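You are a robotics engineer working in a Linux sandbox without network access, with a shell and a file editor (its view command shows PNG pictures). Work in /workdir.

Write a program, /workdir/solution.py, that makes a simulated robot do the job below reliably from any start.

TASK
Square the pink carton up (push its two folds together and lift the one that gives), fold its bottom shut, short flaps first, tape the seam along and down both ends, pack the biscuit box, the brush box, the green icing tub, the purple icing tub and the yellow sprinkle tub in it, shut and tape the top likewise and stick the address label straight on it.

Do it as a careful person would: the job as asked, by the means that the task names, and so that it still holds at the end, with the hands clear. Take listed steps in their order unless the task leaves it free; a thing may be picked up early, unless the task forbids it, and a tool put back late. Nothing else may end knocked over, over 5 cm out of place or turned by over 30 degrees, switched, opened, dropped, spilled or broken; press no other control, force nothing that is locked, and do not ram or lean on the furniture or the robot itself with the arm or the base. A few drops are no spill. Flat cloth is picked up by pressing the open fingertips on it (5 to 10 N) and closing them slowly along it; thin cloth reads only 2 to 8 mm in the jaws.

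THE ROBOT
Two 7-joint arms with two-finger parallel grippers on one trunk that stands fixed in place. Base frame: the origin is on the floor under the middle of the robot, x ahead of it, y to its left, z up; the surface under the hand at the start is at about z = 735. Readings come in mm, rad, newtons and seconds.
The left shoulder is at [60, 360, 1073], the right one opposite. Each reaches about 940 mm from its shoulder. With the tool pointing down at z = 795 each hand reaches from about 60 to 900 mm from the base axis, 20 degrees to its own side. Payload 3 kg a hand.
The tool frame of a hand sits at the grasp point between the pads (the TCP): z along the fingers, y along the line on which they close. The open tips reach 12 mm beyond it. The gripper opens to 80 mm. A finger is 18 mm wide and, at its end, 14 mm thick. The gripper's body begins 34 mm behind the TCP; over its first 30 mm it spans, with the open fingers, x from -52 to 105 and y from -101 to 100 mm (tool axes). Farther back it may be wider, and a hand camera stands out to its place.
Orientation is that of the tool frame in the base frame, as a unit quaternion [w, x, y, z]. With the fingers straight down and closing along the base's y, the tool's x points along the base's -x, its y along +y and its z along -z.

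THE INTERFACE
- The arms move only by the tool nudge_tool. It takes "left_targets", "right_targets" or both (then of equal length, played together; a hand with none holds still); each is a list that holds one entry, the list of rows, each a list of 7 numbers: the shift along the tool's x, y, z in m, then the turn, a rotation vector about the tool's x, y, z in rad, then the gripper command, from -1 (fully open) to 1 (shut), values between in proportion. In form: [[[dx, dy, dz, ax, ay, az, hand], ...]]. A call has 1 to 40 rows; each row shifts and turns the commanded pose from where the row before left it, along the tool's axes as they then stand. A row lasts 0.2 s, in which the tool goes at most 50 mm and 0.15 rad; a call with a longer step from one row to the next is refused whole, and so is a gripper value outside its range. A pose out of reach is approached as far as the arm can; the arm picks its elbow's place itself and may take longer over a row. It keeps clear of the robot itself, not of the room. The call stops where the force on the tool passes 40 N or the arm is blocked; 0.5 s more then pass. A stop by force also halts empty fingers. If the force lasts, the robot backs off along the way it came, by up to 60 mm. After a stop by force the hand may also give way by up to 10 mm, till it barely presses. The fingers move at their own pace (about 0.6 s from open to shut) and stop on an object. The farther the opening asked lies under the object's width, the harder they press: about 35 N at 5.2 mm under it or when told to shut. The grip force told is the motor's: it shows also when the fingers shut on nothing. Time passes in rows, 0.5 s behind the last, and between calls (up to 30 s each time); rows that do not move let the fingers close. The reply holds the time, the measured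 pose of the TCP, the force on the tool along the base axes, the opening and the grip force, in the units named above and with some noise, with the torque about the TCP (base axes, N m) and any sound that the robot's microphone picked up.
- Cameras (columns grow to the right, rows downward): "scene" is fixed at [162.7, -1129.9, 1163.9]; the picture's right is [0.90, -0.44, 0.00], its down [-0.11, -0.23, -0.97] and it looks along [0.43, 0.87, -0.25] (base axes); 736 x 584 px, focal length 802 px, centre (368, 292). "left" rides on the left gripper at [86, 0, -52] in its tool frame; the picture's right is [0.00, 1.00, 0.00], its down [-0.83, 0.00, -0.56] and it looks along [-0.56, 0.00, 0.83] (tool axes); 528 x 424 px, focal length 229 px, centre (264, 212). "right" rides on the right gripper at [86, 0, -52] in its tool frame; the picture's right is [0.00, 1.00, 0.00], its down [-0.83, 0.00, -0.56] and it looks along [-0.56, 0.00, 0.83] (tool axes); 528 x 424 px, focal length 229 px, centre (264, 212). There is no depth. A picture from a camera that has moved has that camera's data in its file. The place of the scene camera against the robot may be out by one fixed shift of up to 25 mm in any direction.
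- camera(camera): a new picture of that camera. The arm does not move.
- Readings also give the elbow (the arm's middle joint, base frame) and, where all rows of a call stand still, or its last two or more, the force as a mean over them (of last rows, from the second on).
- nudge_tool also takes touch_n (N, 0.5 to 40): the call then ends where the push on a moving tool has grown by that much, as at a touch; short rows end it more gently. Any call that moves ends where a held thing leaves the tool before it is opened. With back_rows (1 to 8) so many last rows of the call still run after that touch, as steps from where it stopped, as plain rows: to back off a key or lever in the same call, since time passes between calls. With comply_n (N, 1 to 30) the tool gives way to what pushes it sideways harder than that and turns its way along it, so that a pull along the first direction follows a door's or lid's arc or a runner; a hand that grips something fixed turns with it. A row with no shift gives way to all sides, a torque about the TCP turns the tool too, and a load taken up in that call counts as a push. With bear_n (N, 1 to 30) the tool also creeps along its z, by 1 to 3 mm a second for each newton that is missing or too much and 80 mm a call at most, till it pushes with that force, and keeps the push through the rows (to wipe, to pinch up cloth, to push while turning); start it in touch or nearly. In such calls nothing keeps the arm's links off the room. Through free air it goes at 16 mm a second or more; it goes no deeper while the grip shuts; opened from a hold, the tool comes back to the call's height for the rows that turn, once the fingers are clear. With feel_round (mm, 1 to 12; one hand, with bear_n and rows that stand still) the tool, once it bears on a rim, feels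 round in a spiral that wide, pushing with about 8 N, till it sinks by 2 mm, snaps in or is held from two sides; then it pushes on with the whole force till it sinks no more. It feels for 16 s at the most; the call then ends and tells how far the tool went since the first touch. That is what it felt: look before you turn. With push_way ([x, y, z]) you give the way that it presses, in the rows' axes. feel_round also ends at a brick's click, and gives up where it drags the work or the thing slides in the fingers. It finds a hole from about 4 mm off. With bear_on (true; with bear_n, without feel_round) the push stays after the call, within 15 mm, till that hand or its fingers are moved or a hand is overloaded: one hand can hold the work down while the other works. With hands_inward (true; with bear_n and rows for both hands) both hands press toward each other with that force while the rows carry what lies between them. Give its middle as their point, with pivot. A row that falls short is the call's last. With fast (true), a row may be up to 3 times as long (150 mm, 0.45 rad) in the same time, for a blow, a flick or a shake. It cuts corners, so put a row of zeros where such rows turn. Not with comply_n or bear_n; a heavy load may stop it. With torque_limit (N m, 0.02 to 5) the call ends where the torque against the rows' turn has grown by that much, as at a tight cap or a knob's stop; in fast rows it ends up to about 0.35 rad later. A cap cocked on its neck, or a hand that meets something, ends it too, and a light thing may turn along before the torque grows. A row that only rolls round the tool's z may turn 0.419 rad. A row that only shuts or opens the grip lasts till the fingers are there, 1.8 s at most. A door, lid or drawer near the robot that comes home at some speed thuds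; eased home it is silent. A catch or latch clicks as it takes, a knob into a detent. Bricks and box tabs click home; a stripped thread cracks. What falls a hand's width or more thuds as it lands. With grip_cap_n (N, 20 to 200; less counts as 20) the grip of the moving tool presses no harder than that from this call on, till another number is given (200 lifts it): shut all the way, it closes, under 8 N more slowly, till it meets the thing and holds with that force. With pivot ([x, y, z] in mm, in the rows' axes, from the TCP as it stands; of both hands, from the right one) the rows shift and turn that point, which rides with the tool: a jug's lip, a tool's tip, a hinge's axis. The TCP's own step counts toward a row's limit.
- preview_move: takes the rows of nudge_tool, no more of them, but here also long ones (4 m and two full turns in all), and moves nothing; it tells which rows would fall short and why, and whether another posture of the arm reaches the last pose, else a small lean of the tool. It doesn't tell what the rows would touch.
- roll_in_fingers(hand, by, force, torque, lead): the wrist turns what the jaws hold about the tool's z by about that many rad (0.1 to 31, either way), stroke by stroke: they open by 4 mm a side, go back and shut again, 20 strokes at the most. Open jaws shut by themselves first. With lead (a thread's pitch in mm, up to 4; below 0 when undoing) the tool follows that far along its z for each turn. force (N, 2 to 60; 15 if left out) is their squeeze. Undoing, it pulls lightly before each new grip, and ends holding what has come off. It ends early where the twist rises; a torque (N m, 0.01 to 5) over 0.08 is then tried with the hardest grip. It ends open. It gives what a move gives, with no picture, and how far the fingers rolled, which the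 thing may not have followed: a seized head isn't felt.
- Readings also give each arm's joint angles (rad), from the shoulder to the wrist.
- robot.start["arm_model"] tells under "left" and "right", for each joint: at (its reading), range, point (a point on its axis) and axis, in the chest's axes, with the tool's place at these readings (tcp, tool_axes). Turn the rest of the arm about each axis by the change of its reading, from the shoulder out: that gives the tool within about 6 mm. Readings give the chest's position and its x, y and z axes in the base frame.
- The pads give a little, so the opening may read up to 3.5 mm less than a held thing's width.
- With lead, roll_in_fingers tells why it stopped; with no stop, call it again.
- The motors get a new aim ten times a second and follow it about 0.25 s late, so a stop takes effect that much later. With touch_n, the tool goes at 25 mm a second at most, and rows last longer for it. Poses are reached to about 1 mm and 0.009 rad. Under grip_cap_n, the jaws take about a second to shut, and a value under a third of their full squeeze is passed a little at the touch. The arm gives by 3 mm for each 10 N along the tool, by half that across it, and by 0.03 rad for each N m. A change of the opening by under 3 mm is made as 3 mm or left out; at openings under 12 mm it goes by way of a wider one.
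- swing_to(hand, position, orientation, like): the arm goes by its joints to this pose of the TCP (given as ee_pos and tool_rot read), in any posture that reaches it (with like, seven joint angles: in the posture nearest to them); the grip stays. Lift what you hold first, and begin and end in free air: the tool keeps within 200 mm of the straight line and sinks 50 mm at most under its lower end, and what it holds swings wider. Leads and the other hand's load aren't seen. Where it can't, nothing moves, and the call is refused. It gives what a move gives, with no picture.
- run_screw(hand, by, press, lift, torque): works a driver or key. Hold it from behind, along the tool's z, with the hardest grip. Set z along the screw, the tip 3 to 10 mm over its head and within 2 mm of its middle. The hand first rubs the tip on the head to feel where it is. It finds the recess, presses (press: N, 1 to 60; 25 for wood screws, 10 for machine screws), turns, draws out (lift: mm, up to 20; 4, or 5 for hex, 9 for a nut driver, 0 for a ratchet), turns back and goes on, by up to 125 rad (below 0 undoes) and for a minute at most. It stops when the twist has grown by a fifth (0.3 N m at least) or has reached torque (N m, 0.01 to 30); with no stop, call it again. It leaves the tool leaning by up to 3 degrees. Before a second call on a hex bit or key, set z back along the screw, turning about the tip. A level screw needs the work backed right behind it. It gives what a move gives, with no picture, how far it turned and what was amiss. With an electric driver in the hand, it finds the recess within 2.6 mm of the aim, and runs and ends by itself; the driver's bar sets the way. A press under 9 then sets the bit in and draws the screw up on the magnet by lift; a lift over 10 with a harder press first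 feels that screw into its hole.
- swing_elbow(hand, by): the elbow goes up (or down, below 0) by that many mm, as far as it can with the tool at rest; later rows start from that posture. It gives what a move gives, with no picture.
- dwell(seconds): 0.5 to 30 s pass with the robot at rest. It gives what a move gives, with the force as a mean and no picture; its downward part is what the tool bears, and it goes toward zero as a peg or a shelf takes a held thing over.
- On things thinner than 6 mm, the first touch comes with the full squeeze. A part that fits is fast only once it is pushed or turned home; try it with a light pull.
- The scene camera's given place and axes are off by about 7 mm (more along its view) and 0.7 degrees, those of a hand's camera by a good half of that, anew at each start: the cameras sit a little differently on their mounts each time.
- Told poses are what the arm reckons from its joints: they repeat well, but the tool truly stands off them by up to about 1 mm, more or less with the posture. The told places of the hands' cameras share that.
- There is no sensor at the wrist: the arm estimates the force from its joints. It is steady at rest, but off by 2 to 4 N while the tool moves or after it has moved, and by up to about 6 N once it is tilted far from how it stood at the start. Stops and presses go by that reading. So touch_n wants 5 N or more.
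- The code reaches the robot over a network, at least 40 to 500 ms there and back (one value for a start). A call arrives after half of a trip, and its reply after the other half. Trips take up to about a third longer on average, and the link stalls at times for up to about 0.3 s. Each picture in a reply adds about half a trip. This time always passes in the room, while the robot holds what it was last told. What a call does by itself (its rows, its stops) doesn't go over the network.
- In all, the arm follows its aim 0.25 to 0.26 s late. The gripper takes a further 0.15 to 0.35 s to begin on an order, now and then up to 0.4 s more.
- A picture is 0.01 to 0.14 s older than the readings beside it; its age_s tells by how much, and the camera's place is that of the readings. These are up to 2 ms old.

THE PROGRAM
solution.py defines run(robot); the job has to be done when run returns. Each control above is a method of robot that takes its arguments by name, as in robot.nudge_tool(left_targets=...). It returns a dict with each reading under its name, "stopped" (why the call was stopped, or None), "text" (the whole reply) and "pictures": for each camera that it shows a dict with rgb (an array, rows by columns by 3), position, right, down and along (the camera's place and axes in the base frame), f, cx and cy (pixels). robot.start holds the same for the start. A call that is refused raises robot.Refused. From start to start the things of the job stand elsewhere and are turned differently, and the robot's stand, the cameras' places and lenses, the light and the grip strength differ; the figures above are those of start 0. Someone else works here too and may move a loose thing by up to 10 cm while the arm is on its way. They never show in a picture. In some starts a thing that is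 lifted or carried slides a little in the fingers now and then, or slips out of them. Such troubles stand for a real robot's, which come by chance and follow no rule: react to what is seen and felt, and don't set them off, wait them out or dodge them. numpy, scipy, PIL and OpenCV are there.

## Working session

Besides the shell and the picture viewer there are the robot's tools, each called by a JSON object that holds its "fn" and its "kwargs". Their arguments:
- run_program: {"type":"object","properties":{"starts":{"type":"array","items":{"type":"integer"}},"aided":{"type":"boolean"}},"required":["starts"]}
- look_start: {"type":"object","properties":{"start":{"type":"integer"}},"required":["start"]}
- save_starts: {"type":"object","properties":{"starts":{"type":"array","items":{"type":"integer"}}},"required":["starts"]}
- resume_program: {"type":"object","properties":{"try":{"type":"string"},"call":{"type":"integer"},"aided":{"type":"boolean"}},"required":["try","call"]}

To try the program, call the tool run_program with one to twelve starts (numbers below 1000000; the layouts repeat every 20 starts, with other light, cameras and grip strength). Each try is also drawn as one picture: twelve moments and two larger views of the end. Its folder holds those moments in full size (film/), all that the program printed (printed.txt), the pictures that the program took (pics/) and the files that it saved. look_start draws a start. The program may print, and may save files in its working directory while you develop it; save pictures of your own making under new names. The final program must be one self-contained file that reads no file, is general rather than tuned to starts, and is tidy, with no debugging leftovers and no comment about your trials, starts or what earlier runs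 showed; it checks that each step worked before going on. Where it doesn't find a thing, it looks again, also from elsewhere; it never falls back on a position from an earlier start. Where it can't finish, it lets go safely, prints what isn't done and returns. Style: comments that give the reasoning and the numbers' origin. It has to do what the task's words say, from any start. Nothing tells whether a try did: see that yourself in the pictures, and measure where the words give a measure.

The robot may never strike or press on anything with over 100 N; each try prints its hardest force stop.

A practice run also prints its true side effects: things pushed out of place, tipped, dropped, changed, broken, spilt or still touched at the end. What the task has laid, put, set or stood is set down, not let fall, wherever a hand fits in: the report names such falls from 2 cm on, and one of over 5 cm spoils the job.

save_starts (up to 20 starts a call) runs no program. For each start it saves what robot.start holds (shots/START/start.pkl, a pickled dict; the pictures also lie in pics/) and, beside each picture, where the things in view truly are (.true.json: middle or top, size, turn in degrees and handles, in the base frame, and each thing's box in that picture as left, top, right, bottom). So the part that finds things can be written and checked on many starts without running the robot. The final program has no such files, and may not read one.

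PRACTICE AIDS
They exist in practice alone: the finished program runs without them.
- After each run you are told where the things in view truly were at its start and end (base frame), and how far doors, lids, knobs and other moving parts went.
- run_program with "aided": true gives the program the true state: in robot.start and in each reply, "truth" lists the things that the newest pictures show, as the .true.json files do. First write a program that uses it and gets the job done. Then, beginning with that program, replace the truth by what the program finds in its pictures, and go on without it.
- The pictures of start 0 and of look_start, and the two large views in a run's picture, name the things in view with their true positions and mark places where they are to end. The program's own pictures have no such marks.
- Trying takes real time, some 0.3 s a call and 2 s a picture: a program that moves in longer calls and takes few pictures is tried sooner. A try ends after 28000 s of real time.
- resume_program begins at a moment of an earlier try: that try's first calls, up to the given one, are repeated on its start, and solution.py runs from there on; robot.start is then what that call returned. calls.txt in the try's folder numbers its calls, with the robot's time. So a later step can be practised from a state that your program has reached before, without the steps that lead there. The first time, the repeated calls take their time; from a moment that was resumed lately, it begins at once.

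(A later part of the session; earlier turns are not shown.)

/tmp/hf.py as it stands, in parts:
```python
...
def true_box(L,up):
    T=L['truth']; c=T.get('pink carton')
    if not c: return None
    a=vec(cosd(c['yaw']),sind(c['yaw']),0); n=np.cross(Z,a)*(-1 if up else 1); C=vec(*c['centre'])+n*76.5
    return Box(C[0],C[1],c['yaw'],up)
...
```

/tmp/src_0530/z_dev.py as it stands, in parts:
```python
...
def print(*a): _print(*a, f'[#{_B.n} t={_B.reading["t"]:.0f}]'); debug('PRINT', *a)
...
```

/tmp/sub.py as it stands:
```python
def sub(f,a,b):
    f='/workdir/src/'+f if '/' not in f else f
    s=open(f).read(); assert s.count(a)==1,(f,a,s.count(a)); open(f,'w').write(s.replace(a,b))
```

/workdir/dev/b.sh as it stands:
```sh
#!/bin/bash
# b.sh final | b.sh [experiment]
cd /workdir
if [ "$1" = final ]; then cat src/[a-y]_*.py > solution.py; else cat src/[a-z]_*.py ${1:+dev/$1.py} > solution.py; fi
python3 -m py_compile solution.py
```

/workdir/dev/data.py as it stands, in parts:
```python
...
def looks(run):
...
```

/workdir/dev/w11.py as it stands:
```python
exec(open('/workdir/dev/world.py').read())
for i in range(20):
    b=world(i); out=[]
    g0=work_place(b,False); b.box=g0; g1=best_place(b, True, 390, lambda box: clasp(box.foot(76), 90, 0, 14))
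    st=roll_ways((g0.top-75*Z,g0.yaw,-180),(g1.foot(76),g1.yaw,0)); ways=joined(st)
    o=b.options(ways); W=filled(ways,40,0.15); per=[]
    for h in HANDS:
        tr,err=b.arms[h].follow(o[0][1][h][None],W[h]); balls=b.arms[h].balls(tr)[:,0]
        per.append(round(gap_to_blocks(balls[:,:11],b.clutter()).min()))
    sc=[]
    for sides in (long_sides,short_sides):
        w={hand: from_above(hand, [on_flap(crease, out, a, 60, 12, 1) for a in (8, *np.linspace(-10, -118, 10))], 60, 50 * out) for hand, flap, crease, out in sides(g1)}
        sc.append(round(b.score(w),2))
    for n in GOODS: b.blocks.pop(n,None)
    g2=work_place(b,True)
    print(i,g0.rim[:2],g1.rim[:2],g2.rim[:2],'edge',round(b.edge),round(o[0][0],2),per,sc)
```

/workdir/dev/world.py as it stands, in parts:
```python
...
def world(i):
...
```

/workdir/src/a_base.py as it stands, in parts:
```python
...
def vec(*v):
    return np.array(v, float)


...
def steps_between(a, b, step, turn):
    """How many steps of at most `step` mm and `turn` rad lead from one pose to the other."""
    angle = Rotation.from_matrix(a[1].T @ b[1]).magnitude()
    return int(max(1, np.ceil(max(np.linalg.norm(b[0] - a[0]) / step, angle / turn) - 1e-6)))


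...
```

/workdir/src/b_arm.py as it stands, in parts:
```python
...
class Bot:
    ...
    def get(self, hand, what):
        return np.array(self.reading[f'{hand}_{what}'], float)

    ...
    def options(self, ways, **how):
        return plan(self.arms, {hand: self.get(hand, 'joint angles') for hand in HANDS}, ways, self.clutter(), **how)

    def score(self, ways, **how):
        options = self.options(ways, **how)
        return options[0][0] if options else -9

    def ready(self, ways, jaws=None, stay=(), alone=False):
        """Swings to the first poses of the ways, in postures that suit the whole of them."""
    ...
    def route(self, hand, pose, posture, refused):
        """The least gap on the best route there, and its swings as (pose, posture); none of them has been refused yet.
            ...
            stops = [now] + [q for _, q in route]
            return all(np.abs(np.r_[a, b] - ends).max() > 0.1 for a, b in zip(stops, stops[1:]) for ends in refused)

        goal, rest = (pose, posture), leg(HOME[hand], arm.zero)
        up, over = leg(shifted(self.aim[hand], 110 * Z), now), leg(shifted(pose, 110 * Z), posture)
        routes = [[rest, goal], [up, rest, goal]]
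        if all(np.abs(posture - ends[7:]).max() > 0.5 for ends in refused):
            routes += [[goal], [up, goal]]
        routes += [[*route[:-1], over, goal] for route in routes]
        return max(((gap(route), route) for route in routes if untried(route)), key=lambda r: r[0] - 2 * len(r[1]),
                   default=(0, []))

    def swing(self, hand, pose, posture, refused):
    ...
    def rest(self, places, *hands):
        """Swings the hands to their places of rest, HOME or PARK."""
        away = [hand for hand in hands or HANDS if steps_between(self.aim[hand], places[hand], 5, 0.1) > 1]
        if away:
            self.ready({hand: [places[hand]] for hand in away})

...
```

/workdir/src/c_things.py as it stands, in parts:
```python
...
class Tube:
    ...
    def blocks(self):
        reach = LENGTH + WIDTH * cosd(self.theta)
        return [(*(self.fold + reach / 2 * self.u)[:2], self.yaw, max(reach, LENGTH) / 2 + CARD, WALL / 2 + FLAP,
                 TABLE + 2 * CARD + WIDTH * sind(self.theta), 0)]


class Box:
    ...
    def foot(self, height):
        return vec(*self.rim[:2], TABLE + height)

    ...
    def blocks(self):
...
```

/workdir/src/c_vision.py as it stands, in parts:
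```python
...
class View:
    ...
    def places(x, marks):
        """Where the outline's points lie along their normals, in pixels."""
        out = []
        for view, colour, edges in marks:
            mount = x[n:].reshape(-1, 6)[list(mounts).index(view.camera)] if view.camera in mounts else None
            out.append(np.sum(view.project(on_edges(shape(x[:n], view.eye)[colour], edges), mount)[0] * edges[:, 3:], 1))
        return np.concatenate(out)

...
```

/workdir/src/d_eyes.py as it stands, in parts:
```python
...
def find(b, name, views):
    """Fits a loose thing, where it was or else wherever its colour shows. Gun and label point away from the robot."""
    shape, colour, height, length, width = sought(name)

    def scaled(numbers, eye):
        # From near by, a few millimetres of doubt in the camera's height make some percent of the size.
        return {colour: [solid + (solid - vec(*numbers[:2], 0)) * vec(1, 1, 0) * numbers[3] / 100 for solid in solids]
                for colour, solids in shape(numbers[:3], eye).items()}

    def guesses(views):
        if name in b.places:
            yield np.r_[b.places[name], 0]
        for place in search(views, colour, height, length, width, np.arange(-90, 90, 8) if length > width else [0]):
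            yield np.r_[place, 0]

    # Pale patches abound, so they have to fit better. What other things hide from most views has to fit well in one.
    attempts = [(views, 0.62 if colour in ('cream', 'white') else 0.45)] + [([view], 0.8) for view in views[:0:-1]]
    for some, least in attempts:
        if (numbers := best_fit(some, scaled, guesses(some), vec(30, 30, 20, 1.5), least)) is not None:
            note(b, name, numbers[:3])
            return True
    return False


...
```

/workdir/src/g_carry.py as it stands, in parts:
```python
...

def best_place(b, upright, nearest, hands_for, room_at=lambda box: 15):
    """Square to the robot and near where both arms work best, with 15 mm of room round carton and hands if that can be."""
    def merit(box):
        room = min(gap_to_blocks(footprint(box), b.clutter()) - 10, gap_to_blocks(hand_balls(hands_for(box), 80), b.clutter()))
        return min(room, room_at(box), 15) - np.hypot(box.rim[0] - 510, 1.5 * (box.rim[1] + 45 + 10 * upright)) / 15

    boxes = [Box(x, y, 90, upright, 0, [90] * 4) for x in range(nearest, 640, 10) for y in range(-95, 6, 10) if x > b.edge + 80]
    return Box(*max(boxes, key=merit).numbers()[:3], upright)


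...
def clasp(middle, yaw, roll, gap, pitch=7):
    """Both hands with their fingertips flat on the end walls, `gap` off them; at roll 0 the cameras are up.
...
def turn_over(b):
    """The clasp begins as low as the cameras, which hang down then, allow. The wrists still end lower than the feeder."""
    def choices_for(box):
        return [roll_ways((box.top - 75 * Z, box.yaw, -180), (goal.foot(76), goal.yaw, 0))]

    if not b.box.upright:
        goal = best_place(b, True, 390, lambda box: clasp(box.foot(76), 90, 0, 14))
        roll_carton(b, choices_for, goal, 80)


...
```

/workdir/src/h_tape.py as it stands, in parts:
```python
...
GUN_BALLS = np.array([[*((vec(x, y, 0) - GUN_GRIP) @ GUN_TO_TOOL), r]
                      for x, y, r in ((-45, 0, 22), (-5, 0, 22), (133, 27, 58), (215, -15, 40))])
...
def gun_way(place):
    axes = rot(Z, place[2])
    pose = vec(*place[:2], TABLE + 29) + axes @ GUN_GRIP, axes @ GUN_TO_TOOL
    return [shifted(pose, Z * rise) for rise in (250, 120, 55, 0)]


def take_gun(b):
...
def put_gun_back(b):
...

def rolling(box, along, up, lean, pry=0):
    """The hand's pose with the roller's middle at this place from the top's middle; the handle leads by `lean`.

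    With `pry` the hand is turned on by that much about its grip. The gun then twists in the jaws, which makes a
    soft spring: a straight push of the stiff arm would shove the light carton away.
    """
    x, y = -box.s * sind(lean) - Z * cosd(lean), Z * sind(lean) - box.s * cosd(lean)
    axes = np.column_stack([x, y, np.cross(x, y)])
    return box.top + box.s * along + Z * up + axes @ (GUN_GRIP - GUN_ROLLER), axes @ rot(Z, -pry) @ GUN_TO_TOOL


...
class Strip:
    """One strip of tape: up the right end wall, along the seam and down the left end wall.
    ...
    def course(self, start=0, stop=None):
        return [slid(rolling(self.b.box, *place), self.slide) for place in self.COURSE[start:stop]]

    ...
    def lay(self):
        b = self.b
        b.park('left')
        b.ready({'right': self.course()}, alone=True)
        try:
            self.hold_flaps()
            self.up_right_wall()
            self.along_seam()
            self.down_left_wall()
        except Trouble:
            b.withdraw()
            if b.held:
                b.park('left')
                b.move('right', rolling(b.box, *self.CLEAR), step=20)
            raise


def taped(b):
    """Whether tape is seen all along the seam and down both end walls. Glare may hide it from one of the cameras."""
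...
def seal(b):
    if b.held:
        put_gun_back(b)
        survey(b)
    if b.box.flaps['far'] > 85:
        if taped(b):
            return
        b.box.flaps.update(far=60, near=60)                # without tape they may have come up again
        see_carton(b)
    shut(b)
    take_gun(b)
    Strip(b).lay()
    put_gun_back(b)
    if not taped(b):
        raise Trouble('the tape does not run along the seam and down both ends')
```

```bash
cd /workdir; cat > /tmp/ed4.py <<'EOF'
exec(open('/tmp/sub.py').read())
sub('g_carry.py', "def best_place(b, upright, nearest, hands_for, room_at=lambda box: 15):", "def best_place(b, upright, nearest, hands_for, room_at):")
sub('g_carry.py', "best_place(b, True, 390, lambda box: clasp(box.foot(76), 90, 0, 14))", "best_place(b, True, 410, lambda box: clasp(box.foot(76), 90, 0, 14), lambda box: 6)")
EOF
python3 /tmp/ed4.py; sed -i 's/390, lambda box: clasp(box.foot(76), 90, 0, 14))/410, lambda box: clasp(box.foot(76), 90, 0, 14), lambda box: 6)/; s/round(b.score(w),2)/float(round(b.score(w),2))/' dev/w11.py; python3 dev/w11.py; grep -A14 -m1 "has slipped" runs/077_start127/log.txt | cut -c1-200; python3 - <<'EOF'
import json
for l in open('/workdir/runs/077_start127/looks.jsonl'):
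    L=json.loads(l)
    t=L['truth'].get('red tape gun')
    if t and L['n']>170: print(L['n'],L['kind'],t)
EOF
```

```text
0 [510. -45.] [510. -55.] [510. -55.] edge 413 0.59 [36, 6] [0.27, 0.53]
1 [460. -35.] [410.   5.] [450. -45.] edge 297 0.28 [15, 6] [0.2, 0.28]
2 [500. -45.] [450.   5.] [510. -55.] edge 365 0.4 [29, 6] [0.27, 0.38]
3 [510. -45.] [510. -55.] [510. -55.] edge 402 0.59 [15, 6] [0.27, 0.53]
4 [510. -45.] [490. -35.] [490. -55.] edge 358 0.53 [36, 6] [0.25, 0.48]
5 [510. -45.] [510. -45.] [510. -55.] edge 428 0.59 [24, 6] [0.29, 0.54]
6 [440. -45.] [420. -65.] [440. -95.] edge 243 0.32 [15, 6] [0.15, 0.31]
7 [510. -45.] [480. -55.] [490. -55.] edge 349 0.5 [13, 6] [0.2, 0.43]
8 [510. -45.] [510. -55.] [510. -55.] edge 365 0.59 [31, 6] [0.27, 0.52]
9 [440. -95.] [410. -85.] [440. -55.] edge 328 0.3 [16, 6] [0.07, 0.24]
10 [510. -45.] [510. -55.] [510. -55.] edge 363 0.59 [17, 149] [0.27, 0.53]
11 [570. -45.] [570. -45.] [570. -55.] edge 484 0.66 [17, 7] [0.26, 0.6]
12 [510. -45.] [510. -55.] [510. -55.] edge 411 0.59 [17, 78] [0.27, 0.53]
13 [510. -45.] [470. -45.] [470. -75.] edge 355 0.47 [23, 7] [0.2, 0.41]
14 [440. -75.] [410. -85.] [440. -55.] edge 265 0.3 [13, 3] [0.07, 0.24]
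15 [440. -95.] [450. -55.] [440. -55.] edge 339 0.4 [18, 6] [0.18, 0.35]
16 [510. -45.] [510. -55.] [510. -55.] edge 340 0.59 [15, 113] [0.26, 0.53]
17 [570. -45.] [570. -55.] [570. -55.] edge 482 0.66 [16, 6] [0.24, 0.63]
18 [440. -75.] [440. -75.] [440. -75.] edge 354 0.38 [-4, 6] [0.12, 0.3]
19 [480. -45.] [440. -15.] [440. -45.] edge 352 0.37 [17, 6] [0.2, 0.35]
   >> the tape gun has slipped out of the hand
PRINT While taping the bottom: the tape gun has slipped out of the hand.
#187 353s lift<withdraw R[ 492 -398  994] F[-1 -1  1] w0.0
#188 355s ready<rest L[ 480  300 1140] F[-1 -2  0] w80.0
#189 357s ready<rest R[ 480 -300 1140] F[ 0 -1  0] w0.0
   #192 carton [483. -54.  95.  -3.  92.  92.  90.  90.] 0.89/504 err [ 1.4  0.2  0.7 -0.3] true [91. 92. 90. 90.] 
   #192 find green icing tub [ 686. -264.    0.] 0.74/87 0.75/89 err [ 2. -1.  0.] 
   #192 find purple icing tub [488. 362.   0.] 0.75/57 0.77/60 err [ 1.4 -0.3 -0. ] 
   #192 find yellow sprinkle tub [450. 211.  -4.] 0.89/73 err [ 1.1 -0.9 -0. ] 
   #192 find biscuit box [736.  84.  10.] 0.60/53 0.38/13 0.35/12 0.60/53 1.00/25 err [-1.2 -2.1  0.7] 
   #192 find brush box [690. -73.  72.] 0.85/83 err [ 0.8 -1.1 -0.7] 
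   #192 find tape gun [ 472. -449.    5.] 0.83/237 err [ 1.4 -3.1  0.2] 
   #192 find label [637. 270. -27.] 0.49/35 0.22/4 0.21/8 0.49/35 1.00/3 0.22/4 0.19/6 0.41/12 0.97/33 err [ 1.  -0.2 -0.4] 
   #195 carton [483. -55.  95.  -3.  92.  92.  90.  90.] 0.90/509 err [ 1.3  0.2  0.7 -0.3] true [91. 92. 90. 90.] 
   #195 taped True 
186 see_held {'name': 'red tape gun', 'centre': [532.0, -379.0, 1012.0], 'size': [307.0, 125.0, 58.0], 'yaw': 3.0, 'tilt': 1, 'foot_top_z': [980.0, 1045.0], 'handles': [[439.0, -402.0, 1015.0]]}
192 survey {'name': 'red tape gun', 'centre': [563.0, -421.0, 764.0], 'size': [307.0, 125.0, 58.0], 'yaw': 5.0, 'tilt': 0, 'foot_top_z': [735.0, 793.0], 'handles': [[471.0, -446.0, 764.0]]}
```

```bash
cd /workdir; cat > /tmp/ed5.py <<'EOF'
exec(open('/tmp/sub.py').read())
sub('g_carry.py', """        goal = best_place(b, True, 410, lambda box: clasp(box.foot(76), 90, 0, 14), lambda box: 6)
""", """        # Nearer than 440 mm the arms get cramped, so the carton goes there only to keep a wrist off something.
        goal = best_place(b, True, 410, lambda box: clasp(box.foot(76), 90, 0, 14), lambda box: 6 if box.rim[0] >= 440 else 2)
""")
sub('d_eyes.py', """            yield np.r_[place, 0]
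""", """            yield np.r_[place, 0]
            if name == 'tape gun':                     # once dropped, it may point any way
                yield np.r_[place + vec(0, 0, 180), 0]
""")
sub('d_eyes.py', "Gun and label point away from the robot.", "The label points away from the robot.")
sub('h_tape.py', """        if taped(b):
            return
""", """        if taped(b):
            return tidy_gun(b)
""")
sub('h_tape.py', """def rolling(box, along, up, lean, pry=0):
""", '''def tidy_gun(b):
    """Fetches a gun that has been dropped back to its place, unless it has landed about there."""
    if b.gun_place is not None:
        here, there = (gun_way(place)[-1] for place in (b.places['tape gun'], b.gun_place))
        if steps_between(here, there, 25, 0.2) > 1:
            take_gun(b)
            put_gun_back(b)


def rolling(box, along, up, lean, pry=0):
''')
EOF
python3 /tmp/ed5.py; sed -i 's/lambda box: 6)/lambda box: 6 if box.rim[0] >= 440 else 2)/' dev/w11.py; python3 dev/w11.py | awk '$1==1||$1==6||$1==9||$1==14||$1==18'; dev/b.sh; python3 dev/undef.py | head -2; python3 dev/fake.py 3:0 | tail -1;  for r in runs/077*; do echo $r $(grep -c "fold_long<shut" $r/log.txt) $(grep -B3 -m1 "===== taping" $r/log.txt | grep carton | cut -c1-70); done; grep -h "ready score\|route\|refused" runs/077*/log.txt | cut -c1-60 | sort | uniq -c | sort -rn | head -20
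```

```text
1 [460. -35.] [410.  -5.] [450. -45.] edge 297 0.28 [15, 6] [0.17, 0.28]
6 [440. -45.] [420. -65.] [440. -95.] edge 243 0.32 [15, 6] [0.15, 0.31]
9 [440. -95.] [440. -95.] [440. -55.] edge 328 0.38 [14, 6] [0.05, 0.29]
14 [440. -75.] [410. -85.] [440. -55.] edge 265 0.3 [13, 3] [0.07, 0.24]
18 [440. -75.] [440. -75.] [440. -75.] edge 354 0.38 [-4, 6] [0.12, 0.3]
undefined set()
unused {'__init__', '_'}
The carton is packed, taped and labelled.
runs/077_start118 4 #106 carton [438. -67. 92. -1. 92. 92. 41. 45.] 0.85/407 err
runs/077_start119 4 #108 carton [442. -3. 92. -2. 92. 92. 46. 45.] 0.91/461 err
runs/077_start120 4 #95 carton [509. -47. 91. -1. 92. 92. 41. 44.] 0.94/459 err [
runs/077_start121 4 #106 carton [453. -45. 93. -1. 92. 92. 42. 45.] 0.90/438 err
runs/077_start122 4 #96 carton [459. -5. 93. -1. 92. 92. 42. 46.] 0.90/406 err [
runs/077_start123 4 #108 carton [509. -45. 92. -1. 92. 92. 44. 47.] 0.95/410 err
runs/077_start124 4 #96 carton [489. -46. 93. -1. 92. 92. 42. 46.] 0.88/421 err [
runs/077_start125 4 #105 carton [509. -43. 90. -1. 92. 92. 41. 46.] 0.96/468 err
runs/077_start126 4 #95 carton [438. -84. 93. -1. 92. 92. 42. 47.] 0.78/357 err [
runs/077_start127 4 #96 carton [480. -55. 93. -2. 92. 92. 43. 43.] 0.90/472 err [
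runs/077_start128 4 #98 carton [501. -46. 92. -1. 92. 92. 40. 49.] 0.87/425 err [
runs/077_start129 4 #95 carton [442. -96. 92. -1. 92. 92. 44. 45.] 0.80/400 err [
     92    >> swing_to refused: it found no way there; nothing moved
     46    ready score 0.1
      2    ready score 0.09
      2    ready score 0.08
      2    ready score 0.07
      2    ready score 0.05
      1    route left 2 7
      1    route left 2 5
      1    route left 2 -1
      1    ready score 0.06
```

```bash
cd /workdir; for r in runs/077*; do echo $r $(awk '/=====/{s=$2" "$3" "$4} /refused/{c[s]++} END{for(k in c) printf "%s:%d; ",k,c[k]}' $r/log.txt); done; grep -B4 -A8 -m1 refused runs/077_start122/log.txt | cut -c1-150
```

```text
runs/077_start118 taping the bottom:6;
runs/077_start119 taping the bottom:5;
runs/077_start120 taping the bottom:6;
runs/077_start121 taping the bottom:7;
runs/077_start122 taping the bottom:7;
runs/077_start123 taping the bottom:3;
runs/077_start124 taping the bottom:36;
runs/077_start125 taping the bottom:5;
runs/077_start126 taping the bottom:3;
runs/077_start127 taping the bottom:4;
runs/077_start128 taping the bottom:6;
runs/077_start129 taping the bottom:4;
#106 239s take_gun<seal R[ 521 -310  784] F[-1 -1 -6] w21.9
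#107 242s take_gun<seal R[ 520 -310 1014] F[ 0  0 -5] w21.9
   ready score 0.1
#108 244s ready<rest L[ 580  421 1200] F[-2  0  0] w79.7
   >> swing_to refused: it found no way there; nothing moved
#109 247s ready<lay R[ 480 -300 1140] F[ 1  0 -5] w21.9
   >> swing_to refused: it found no way there; nothing moved
#110 248s ready<lay R[ 480 -300 1140] F[ 0  0 -5] w21.9
   >> swing_to refused: it found no way there; nothing moved
#111 250s ready<lay R[ 480 -300 1140] F[ 0  0 -5] w21.9
   >> swing_to refused: it found no way there; nothing moved
#112 252s ready<lay R[ 480 -300 1140] F[ 0  0 -5] w21.9
   >> swing_to refused: it found no way there; nothing moved
```

```bash
cd /workdir; cat dev/w12.py; grep -A24 -m1 refused runs/077_start122/log.txt | cut -c1-150 | tail -16; echo; grep -B3 -A12 -m1 refused runs/077_start123/log.txt | cut -c1-120;  for r in runs/07[45]*; do echo -n "$(grep -c refused $r/log.txt) "; done; head -c 1500 runs/077_start122/calls.txt | tail -c 600; grep -n swing_to runs/077_start122/calls.txt | sed -n 14,40p | cut -c1-330
```

```text
exec(open('/workdir/dev/world.py').read())
for i in range(20):
    b=world(i)
    if 'tape gun' not in b.places: continue
    b.box=work_place(b,False); b.box.flaps.update(far=40,near=40); b.blocks['carton']=b.box.blocks()
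    arm=b.arms['right']; gw=gun_way(b.places['tape gun']); S=Strip(b)
    o=b.options({'right':gw},alone=True); q0=o[0][1]['right']; del b.blocks['tape gun']; arm.load=GUN_BALLS
    b.reading['right_joint angles']=q0
    o2=b.options({'right':S.course()},alone=True); q1=o2[0][1]['right']
    tr=np.linspace(q0,q1,12); p,R,_,_=arm.forward(tr); way=list(zip(p,R))
    s=b.score({'right':way+S.course()},stay=('right',),alone=True)
    trk,_=arm.follow(q0[None],filled({'right':way},40,0.15)['right'])
    # a fixed via instead
    def via(g): 
        a,c=gw[0],S.course()[0]
        return [a,((a[0]+c[0])/2,rot(Y,-20)@rot(Z,80)@a[1]@np.eye(3)),c]
    full=gw[::-1]+via(0)[1:]+S.course()
    o3=b.options({'right':gw+full},alone=True)
    print(i,b.box.rim[:2],'pick',round(o[0][0],2),'swing',round(o2[0][0],2),q1,'rows',round(s,2),trk[-1,0],'whole',round(o3[0][0],2),o3[0][1]['right'])
#113 253s ready<lay R[ 480 -300 1140] F[ 0  0 -5] w21.9
   >> swing_to refused: it found no way there; nothing moved
#114 255s ready<lay R[ 480 -300 1140] F[ 0  0 -5] w21.9
   >> swing_to refused: it found no way there; nothing moved
#115 256s ready<lay R[ 480 -300 1140] F[ 0  0 -5] w21.9
#116 261s ready<lay R[ 470 -205 1225] F[ 0 -2 -5] w21.9
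#117 264s ready<hold_flaps L[ 455   69 1102] F[-1  0  0] w79.7
   #119 carton [459.  -4.  93.  -2.  92.  92.  42.  48.] 0.91/371 err [ 0.5 -0.2 -0.3 -0.3] true [92. 92. 43. 47.] 
#120 267s hold_flaps<lay L[ 449   71 1028] F[-1  0  1] w79.7
#121 273s hold_flaps<lay L[457  71 929] F[-2  2 14] w79.1
#122 276s hold_flaps<lay L[456  83 927] F[-2 -1 14] w79.7
   #124 carton [459.  -6.  93.  -2.  92.  92.  90.  90.] 0.95/247 err [ 1.3 -1.7 -0.1 -0.5] true [92. 92. 90. 90.] 
#125 280s jaws<hold_flaps L[456  83 927] F[-2 -1 13] w55.8
#126 283s up_right_wall<lay R[ 466 -172 1046] F[ 0 -1 -4] w21.9
   #128 held tape gun [-2.1  0.3  0.5] 0.52/91 0.52/91 0.52/91 true [-1.6 -0.3  0.8]
#129 287s up_right_wall<lay R[ 465 -148 1045] F[-1 -2 -4] w21.9

#119 230s take_gun<seal R[ 573 -402 1014] F[ 0  0 -5] w22.0
   ready score 0.1
#120 232s ready<rest L[ 580  420 1200] F[-1  0  1] w80.0
   >> swing_to refused: it found no way there; nothing moved
#121 234s ready<lay R[ 480 -300 1140] F[-2 -3 -3] w22.0
   >> swing_to refused: it found no way there; nothing moved
#122 235s ready<lay R[ 480 -300 1140] F[-1 -3 -3] w22.0
   >> swing_to refused: it found no way there; nothing moved
#123 236s ready<lay R[ 480 -300 1140] F[-1 -3 -3] w22.0
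#124 242s ready<lay R[ 517 -245 1225] F[-2 -2 -4] w22.0
#125 244s ready<hold_flaps L[ 505   30 1101] F[0 2 2] w80.0
   #127 carton [509. -45.  92.  -1.  92.  92.  44.  47.] 0.91/382 err [ 2.  -0.5  0.3  0. ] true [90. 92. 44. 47.] 
#128 246s hold_flaps<lay L[ 501   30 1028] F[-1  1  2] w80.0
#129 252s hold_flaps<lay L[507  30 929] F[ 1  2 12] w79.0
#130 255s hold_flaps<lay L[506  42 928] F[-1  0 17] w80.0
   #132 carton [508. -47.  92.  -2.  92.  92.  90.  90.] 0.95/227 err [ 1.5 -1.8  0.3 -0.4] true [90. 92. 90. 90.] 
12 52 2 13 5 3 6 5 6 8 0 39 55 6 7 54 6 56 8 0 19 0 amera
50 107.7 s nudge_tool
51 110.5 s swing_to
52 113.4 s swing_to
53 117.9 s swing_to
54 118.3 s camera
55 118.9 s camera
56 119.6 s camera
57 122.9 s nudge_tool
58 127.9 s nudge_tool
59 131.7 s nudge_tool
60 132.1 s camera
61 132.8 s camera
62 133.3 s camera
63 135.6 s nudge_tool
64 138.4 s swing_to
65 142.4 s swing_to
66 142.8 s camera
67 143.4 s camera
68 144.1 s camera
69 147.2 s nudge_tool
70 151.7 s nudge_tool
71 152.3 s camera
72 153.0 s camera
73 153.7 s camera
74 156.5 s nudge_tool
75 159.7 s nudge_tool
76 168.7 s dwell
77 173.5 s nudge_tool
78 175.5 s nudge_tool
79 178.4 s swing_to64:64 138.4 s swing_to
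65:65 142.4 s swing_to
79:79 178.4 s swing_to
80:80 180.4 s swing_to
81:81 183.1 s swing_to
91:91 216.0 s swing_to
92:92 217.7 s swing_to
93:93 219.7 s swing_to
98:98 226.0 s swing_to
108:108 244.2 s swing_to
109:109 246.9 s swing_to
110:110 248.5 s swing_to
111:111 250.0 s swing_to
112:112 251.5 s swing_to
113:113 253.0 s swing_to
114:114 254.7 s swing_to
115:115 256.4 s swing_to
116:116 261.0 s swing_to
117:117 263.7 s swing_to
154:154 340.4 s swing_to
161:161 359.1 s swing_to
183:183 409.4 s swing_to
185:185 421.6 s swing_to
193:193 439.2 s swing_to
194:194 441.4 s swing_to
199:199 451.1 s swing_to
200:200 455.6 s swing_to
```

```bash
cd /workdir; cat > /tmp/ed6.py <<'EOF'
exec(open('/tmp/sub.py').read())
sub('b_arm.py', """        routes += [[*route[:-1], over, goal] for route in routes]
""", """        routes += [[*route[:-1], over, goal] for route in routes]
        if np.abs(rest[1] - now).max() < 0.1:
            routes = [[leg for leg in route if leg is not rest] for route in routes]
""")
EOF
python3 /tmp/ed6.py; cat > /tmp/sc.py <<'EOF'
exec(open('/tmp/hf.py').read().split('ims=[]')[0])
for run in sorted(glob.glob('/workdir/runs/077_*')):
    i=int(run.split('start')[1]); b=world(i%20)
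    for l in open(run+'/looks.jsonl'):
        L=json.loads(l)
        if L['kind']=='hold_flaps':
            b.reading.update(L['reading']); b.box=true_box(L,False); b.blocks.pop('tape gun',None); b.arms['right'].load=GUN_BALLS; S=Strip(b)
            o=b.options({'right':S.course()},alone=True)
            print(i, round(b.score({'right':S.course()},stay=('right',),alone=True),2), b.get('right','joint angles'), 'best',round(o[0][0],2),o[0][1]['right']); break
EOF
python3 /tmp/sc.py
```

```text
118 0.07 [ 0.4 -1.  -0.3  2.8 -1.7  0.3 -1.6] best 0.09 [ 0.  -0.9 -0.   2.8 -1.8 -0.  -1.4]
119 0.2 [ 0.1 -0.9  0.1  2.7 -1.6  0.1 -1.4] best 0.22 [-0.4 -0.9  0.5  2.6 -1.9 -0.2 -0.9]
120 0.32 [ 0.2 -0.6 -0.1  2.5 -2.   0.1 -1.1] best 0.32 [ 0.2 -0.6 -0.   2.6 -2.   0.1 -1.1]
121 0.09 [ 0.6 -0.9 -0.3  2.8 -1.8  0.4 -1.5] best 0.2 [-0.2 -0.8  0.3  2.6 -2.3 -0.1 -0.7]
122 0.07 [ 0.6 -0.8 -0.3  2.7 -1.8  0.4 -1.4] best 0.27 [-0.3 -0.8  0.4  2.5 -2.2 -0.1 -0.7]
123 0.32 [ 0.2 -0.6 -0.1  2.5 -2.1  0.1 -1.1] best 0.32 [ 0.2 -0.6 -0.1  2.5 -2.   0.1 -1.1]
124 0.26 [ 0.4 -0.7 -0.2  2.6 -2.   0.2 -1.2] best 0.3 [-0.1 -0.7  0.2  2.5 -2.4 -0.1 -0.6]
125 0.32 [ 0.1 -0.6  0.   2.6 -2.   0.1 -1.1] best 0.32 [ 0.1 -0.6  0.   2.5 -2.   0.1 -1.1]
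126 0.07 [ 0.2 -0.9 -0.2  2.8 -1.9  0.1 -1.4] best 0.09 [-0.1 -0.9  0.   2.7 -2.2 -0.1 -0.9]
127 0.23 [ 0.3 -0.7 -0.2  2.6 -2.   0.1 -1.2] best 0.26 [-0.1 -0.7  0.2  2.5 -2.4 -0.1 -0.6]
128 0.29 [ 0.2 -0.7 -0.1  2.6 -2.   0.2 -1.2] best 0.3 [ 0.1 -0.6  0.1  2.5 -2.1  0.1 -1. ]
129 0.06 [ 0.3 -0.9 -0.3  2.8 -1.8  0.1 -1.5] best 0.08 [-0.  -0.9 -0.   2.7 -2.1 -0.1 -1.1]
```

```bash
cd /workdir; cat > /tmp/ed7.py <<'EOF'
exec(open('/tmp/sub.py').read())
sub('h_tape.py', """        b.ready({'right': self.course()}, alone=True)
""", """        b.ready({'right': self.course()}, alone=True)
        if b.score({'right': self.course()}, stay=('right',), alone=True) < 0.15:
            b.ready({'right': self.course()}, alone=True)              # the best posture is not always reached in one swing
""")
EOF
python3 /tmp/ed7.py; dev/b.sh; python3 dev/fake.py 2:0 5:0.02 | grep -v "^==" | tail
```

```text
moved
While folding the bottom shut: the carton has been moved.
While taping the bottom: fake stop.
While packing the green icing tub: fake stop.
While packing the purple icing tub: fake stop.
While packing the yellow sprinkle tub: fake stop.
While packing the brush box: fake stop.
While taping the top: fake stop.
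While sticking the label on: fake stop.
The carton is packed, taped and labelled.
```

{"fn": "run_program", "kwargs": {"starts": [130,131,132,133,134,135,136,137,138,139,141,146], "aided": true}}

```text
start 130: the program ran to its end; ended at 1122 s after 565 calls; force stops 0; side effects: none; picture: runs/078_start130/film.png
truly, at the start (base frame, mm): pink carton middle [496.0, 6.0, 737.0], turned -77.0 degrees; biscuit box middle [721.0, 78.0, 752.0], turned 157.0 degrees; pink carton inside top [452.0, -4.0, 813.0], turned -77.0 degrees; brush box middle [739.0, -79.0, 745.0], turned -86.0 degrees; green icing tub middle [715.0, -246.0, 753.0], turned -58.0 degrees; purple icing tub middle [461.0, 201.0, 753.0], turned -175.0 degrees; yellow sprinkle tub middle [556.0, 318.0, 753.0], turned 103.0 degrees; address label middle [662.0, 272.0, 810.0], turned -82.0 degrees; pink carton back wall middle [530.0, -140.0, 746.0], turned to 178.0 degrees (shut 90.0, open 0.0); pink carton back top flap middle [617.0, -119.0, 746.0], turned to 0.0 degrees (shut 90.0, open 0.0); pink carton right wall middle [537.0, -169.0, 739.0], turned to 2.0 degrees (shut 90.0, open 0.0); pink carton back bottom flap middle [444.0, -160.0, 746.0], turned to 0.0 degrees (shut 90.0, open 0.0); pink carton right bottom flap middle [455.0, -188.0, 739.0], turned to -0.0 degrees (shut 90.0, open 0.0); label feeder middle [688.0, 276.0, 772.0], turned -82.0 degrees; pink carton front top flap middle [582.0, 27.0, 737.0], turned to 0.0 degrees (shut 90.0, open 0.0); pink carton left wall middle [489.0, 36.0, 743.0], turned to 2.0 degrees (shut 90.0, open 0.0)
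truly, at the end (base frame, mm): pink carton middle [588.0, -52.0, 787.0], turned -91.0 degrees; address label middle [545.0, -47.0, 840.0], turned 179.0 degrees; pink carton right top flap middle [509.0, -122.0, 832.0], turned to 93.1 degrees (shut 90.0, open 0.0); pink carton right wall middle [509.0, -160.0, 787.0], turned to 87.9 degrees (shut 90.0, open 0.0); pink carton back top flap middle [473.0, -55.0, 838.0], turned to 90.0 degrees (shut 90.0, open 0.0); pink carton front top flap middle [550.0, -51.0, 838.0], turned to 90.4 degrees (shut 90.0, open 0.0); red tape gun middle [587.0, -372.0, 764.0], turned 3.0 degrees; pink carton left top flap middle [514.0, 16.0, 830.0], turned to 95.6 degrees (shut 90.0, open 0.0); label feeder middle [688.0, 276.0, 772.0], turned -82.0 degrees; pink carton left wall middle [513.0, 54.0, 787.0], turned to 87.9 degrees (shut 90.0, open 0.0); pink carton back wall middle [434.0, -55.0, 787.0], turned to 92.1 degrees (shut 90.0, open 0.0)
truly, parts that move: pink carton back wall turns from 90 (shut) to 0 (open) degrees: 178 at the start, 45 to 178 on the way, 92.1 at the end; pink carton back top flap turns from 90 (shut) to 0 (open) degrees: 0 at the start, -125.2 to 90.4 on the way, 90 at the end; pink carton right wall turns from 90 (shut) to 0 (open) degrees: 2 at the start, 2 to 135 on the way, 87.9 at the end; pink carton back bottom flap turns from 90 (shut) to 0 (open) degrees: 0 at the start, -100.4 to 90.4 on the way, 90 at the end; pink carton right bottom flap turns from 90 (shut) to 0 (open) degrees: -0 at the start, -0 to 151.8 on the way, 89.7 at the end; pink carton front top flap turns from 90 (shut) to 0 (open) degrees: 0 at the start, -123.2 to 90.5 on the way, 90.4 at the end; pink carton left wall turns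 from 90 (shut) to 0 (open) degrees: 2 at the start, 2 to 135 on the way, 87.9 at the end; pink carton left top flap turns from 90 (shut) to 0 (open) degrees: 0 at the start, -123.2 to 158.7 on the way, 95.6 at the end
While packing the brush box: the hand meets something above the brush box. [#346 t=683]
label at [ 3.8 29.4 -0.1] [#565 t=1120]
The carton is packed, taped and labelled. [#565 t=1120]

start 131: the program ran to its end; ended at 1168 s after 616 calls; force stops 1, the hardest at 44 N; side effects: none; picture: runs/078_start131/film.png
truly, at the start (base frame, mm): pink carton middle [644.0, 20.0, 737.0], turned -98.0 degrees; biscuit box middle [847.0, 70.0, 752.0], turned -22.0 degrees; pink carton inside top [600.0, 26.0, 813.0], turned -98.0 degrees; brush box middle [799.0, -85.0, 745.0], turned -105.0 degrees; green icing tub middle [801.0, -210.0, 753.0], turned -62.0 degrees; purple icing tub middle [530.0, 242.0, 753.0], turned 12.0 degrees; yellow sprinkle tub middle [503.0, 333.0, 753.0], turned 116.0 degrees; address label middle [695.0, 291.0, 810.0], turned -97.0 degrees; pink carton back top flap middle [710.0, -142.0, 746.0], turned to 0.0 degrees (shut 90.0, open 0.0); pink carton back wall middle [622.0, -129.0, 746.0], turned to 178.0 degrees (shut 90.0, open 0.0); pink carton right top flap middle [702.0, -171.0, 739.0], turned to -0.0 degrees (shut 90.0, open 0.0); pink carton right wall middle [618.0, -159.0, 739.0], turned to 2.0 degrees (shut 90.0, open 0.0); pink carton back bottom flap middle [534.0, -116.0, 746.0], turned to 0.0 degrees (shut 90.0, open 0.0); pink carton right bottom flap middle [534.0, -146.0, 739.0], turned to -0.0 degrees (shut 90.0, open 0.0); pink carton front top flap middle [732.0, 7.0,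 737.0], turned to 0.0 degrees (shut 90.0, open 0.0); pink carton left top flap middle [733.0, 37.0, 743.0], turned to 0.0 degrees (shut 90.0, open 0.0)
truly, at the end (base frame, mm): pink carton middle [659.0, -42.0, 787.0], turned -93.0 degrees; address label middle [618.0, -35.0, 840.0], turned 177.0 degrees; pink carton right top flap middle [579.0, -109.0, 832.0], turned to 92.6 degrees (shut 90.0, open 0.0); pink carton right wall middle [578.0, -147.0, 787.0], turned to 88.4 degrees (shut 90.0, open 0.0); pink carton back top flap middle [544.0, -40.0, 838.0], turned to 90.1 degrees (shut 90.0, open 0.0); pink carton front top flap middle [621.0, -40.0, 838.0], turned to 90.3 degrees (shut 90.0, open 0.0); pink carton left top flap middle [587.0, 29.0, 830.0], turned to 95.8 degrees (shut 90.0, open 0.0); red tape gun middle [640.0, -388.0, 764.0], turned 6.0 degrees; pink carton left wall middle [588.0, 67.0, 787.0], turned to 88.4 degrees (shut 90.0, open 0.0); pink carton back wall middle [506.0, -38.0, 787.0], turned to 91.6 degrees (shut 90.0, open 0.0); label feeder middle [721.0, 287.0, 772.0], turned -97.0 degrees
truly, parts that move: pink carton back top flap turns from 90 (shut) to 0 (open) degrees: 0 at the start, -124.1 to 90.4 on the way, 90.1 at the end; pink carton back wall turns from 90 (shut) to 0 (open) degrees: 178 at the start, 45 to 178 on the way, 91.6 at the end; pink carton right top flap turns from 90 (shut) to 0 (open) degrees: -0 at the start, -123.8 to 154 on the way, 92.6 at the end; pink carton right wall turns from 90 (shut) to 0 (open) degrees: 2 at the start, 2 to 135 on the way, 88.4 at the end; pink carton back bottom flap turns from 90 (shut) to 0 (open) degrees: 0 at the start, -99.7 to 90.3 on the way, 90 at the end;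 pink carton right bottom flap turns from 90 (shut) to 0 (open) degrees: -0 at the start, -0 to 150.7 on the way, 89.7 at the end; pink carton front top flap turns from 90 (shut) to 0 (open) degrees: 0 at the start, -120.8 to 90.4 on the way, 90.3 at the end; pink carton left top flap turns from 90 (shut) to 0 (open) degrees: 0 at the start, -123.8 to 158.9 on the way, 95.8 at the end
While squaring the carton up: stopped in row 27 (left hand): the force on the tool passed its limit at 44 N (the readings are from after the stop); the commanded pose is now the measured one. [#48 t=77]
label at [ 3.1 32.9  0.2] [#616 t=1167]
The carton is packed, taped and labelled. [#616 t=1167]

start 132: the program ran to its end; ended at 701 s after 410 calls; force stops 0; side effects: none; picture: runs/078_start132/film.png
truly, at the start (base frame, mm): pink carton middle [548.0, 71.0, 737.0], turned -80.0 degrees; biscuit box middle [745.0, 45.0, 752.0], turned -90.0 degrees; pink carton inside top [504.0, 63.0, 813.0], turned -80.0 degrees; brush box middle [736.0, -158.0, 745.0], turned -98.0 degrees; green icing tub middle [635.0, -241.0, 753.0], turned -98.0 degrees; purple icing tub middle [546.0, 243.0, 753.0], turned 167.0 degrees; yellow sprinkle tub middle [845.0, 29.0, 753.0], turned 88.0 degrees; address label middle [770.0, 216.0, 810.0], turned -86.0 degrees; red tape gun middle [578.0, -401.0, 764.0], turned 10.0 degrees; pink carton right bottom flap middle [494.0, -121.0, 739.0], turned to -0.0 degrees (shut 90.0, open 0.0); pink carton right wall middle [578.0, -107.0, 739.0], turned to 2.0 degrees (shut 90.0, open 0.0); pink carton back bottom flap middle [486.0, -92.0, 746.0], turned to 0.0 degrees (shut 90.0, open 0.0); pink carton back wall middle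 [573.0, -77.0, 746.0], turned to 178.0 degrees (shut 90.0, open 0.0); pink carton right top flap middle [662.0, -93.0, 739.0], turned to -0.0 degrees (shut 90.0, open 0.0); pink carton back top flap middle [661.0, -62.0, 746.0], turned to 0.0 degrees (shut 90.0, open 0.0); label feeder middle [796.0, 218.0, 772.0], turned -86.0 degrees
truly, at the end (base frame, mm): pink carton middle [555.0, -7.0, 787.0], turned -92.0 degrees; biscuit box middle [745.0, 45.0, 752.0], turned -90.0 degrees; pink carton inside top [478.0, -4.0, 743.0], turned -92.0 degrees; brush box middle [736.0, -158.0, 745.0], turned -98.0 degrees; green icing tub middle [513.0, -38.0, 760.0], turned 64.0 degrees; purple icing tub middle [442.0, -30.0, 759.0], turned 135.0 degrees; yellow sprinkle tub middle [845.0, 29.0, 753.0], turned 88.0 degrees; address label middle [770.0, 216.0, 810.0], turned -86.0 degrees; pink carton right top flap middle [473.0, -149.0, 847.0], turned to -70.7 degrees (shut 90.0, open 0.0); pink carton left top flap middle [482.0, 137.0, 846.0], turned to -71.2 degrees (shut 90.0, open 0.0); pink carton right wall middle [473.0, -113.0, 787.0], turned to 87.8 degrees (shut 90.0, open 0.0); pink carton left wall middle [482.0, 100.0, 787.0], turned to 87.8 degrees (shut 90.0, open 0.0); red tape gun middle [585.0, -401.0, 764.0], turned 10.0 degrees; pink carton front top flap middle [590.0, -8.0, 851.0], turned to -69.4 degrees (shut 90.0, open 0.0); pink carton back top flap middle [365.0, -4.0, 850.0], turned to -71.2 degrees (shut 90.0, open 0.0)
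truly, parts that move: pink carton right bottom flap turns from 90 (shut) to 0 (open) degrees: -0 at the start, -0 to 151.3 on the way, 89.8 at the end; pink carton right wall turns from 90 (shut) to 0 (open) degrees: 2 at the start, 2 to 135 on the way, 87.8 at the end; pink carton back bottom flap turns from 90 (shut) to 0 (open) degrees: 0 at the start, -99.8 to 90.3 on the way, 90.1 at the end; pink carton back wall turns from 90 (shut) to 0 (open) degrees: 178 at the start, 45 to 178 on the way, 92.2 at the end; pink carton right top flap turns from 90 (shut) to 0 (open) degrees: -0 at the start, -123.6 to -0 on the way, -70.7 at the end; pink carton back top flap turns from 90 (shut) to 0 (open) degrees: 0 at the start, -124.4 to 1.4 on the way, -71.2 at the end; pink carton left wall turns from 90 (shut) to 0 (open) degrees: 2 at the start, 2 to 135 on the way, 87.8 at the end; pink carton left top flap turns from 90 (shut) to 0 (open) degrees: 0 at the start, -124.2 to 0 on the way, -71.2 at the end
While packing the yellow sprinkle tub: a pose was out of reach. [#318 t=557]
While packing the yellow sprinkle tub: a pose was out of reach. [#334 t=584]
While packing the yellow sprinkle tub: a pose was out of reach. [#350 t=611]
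While packing the yellow sprinkle tub: a pose was out of reach. [#366 t=637]
While packing the yellow sprinkle tub: a pose was out of reach. [#383 t=665]
While packing the yellow sprinkle tub: a pose was out of reach. [#399 t=692]
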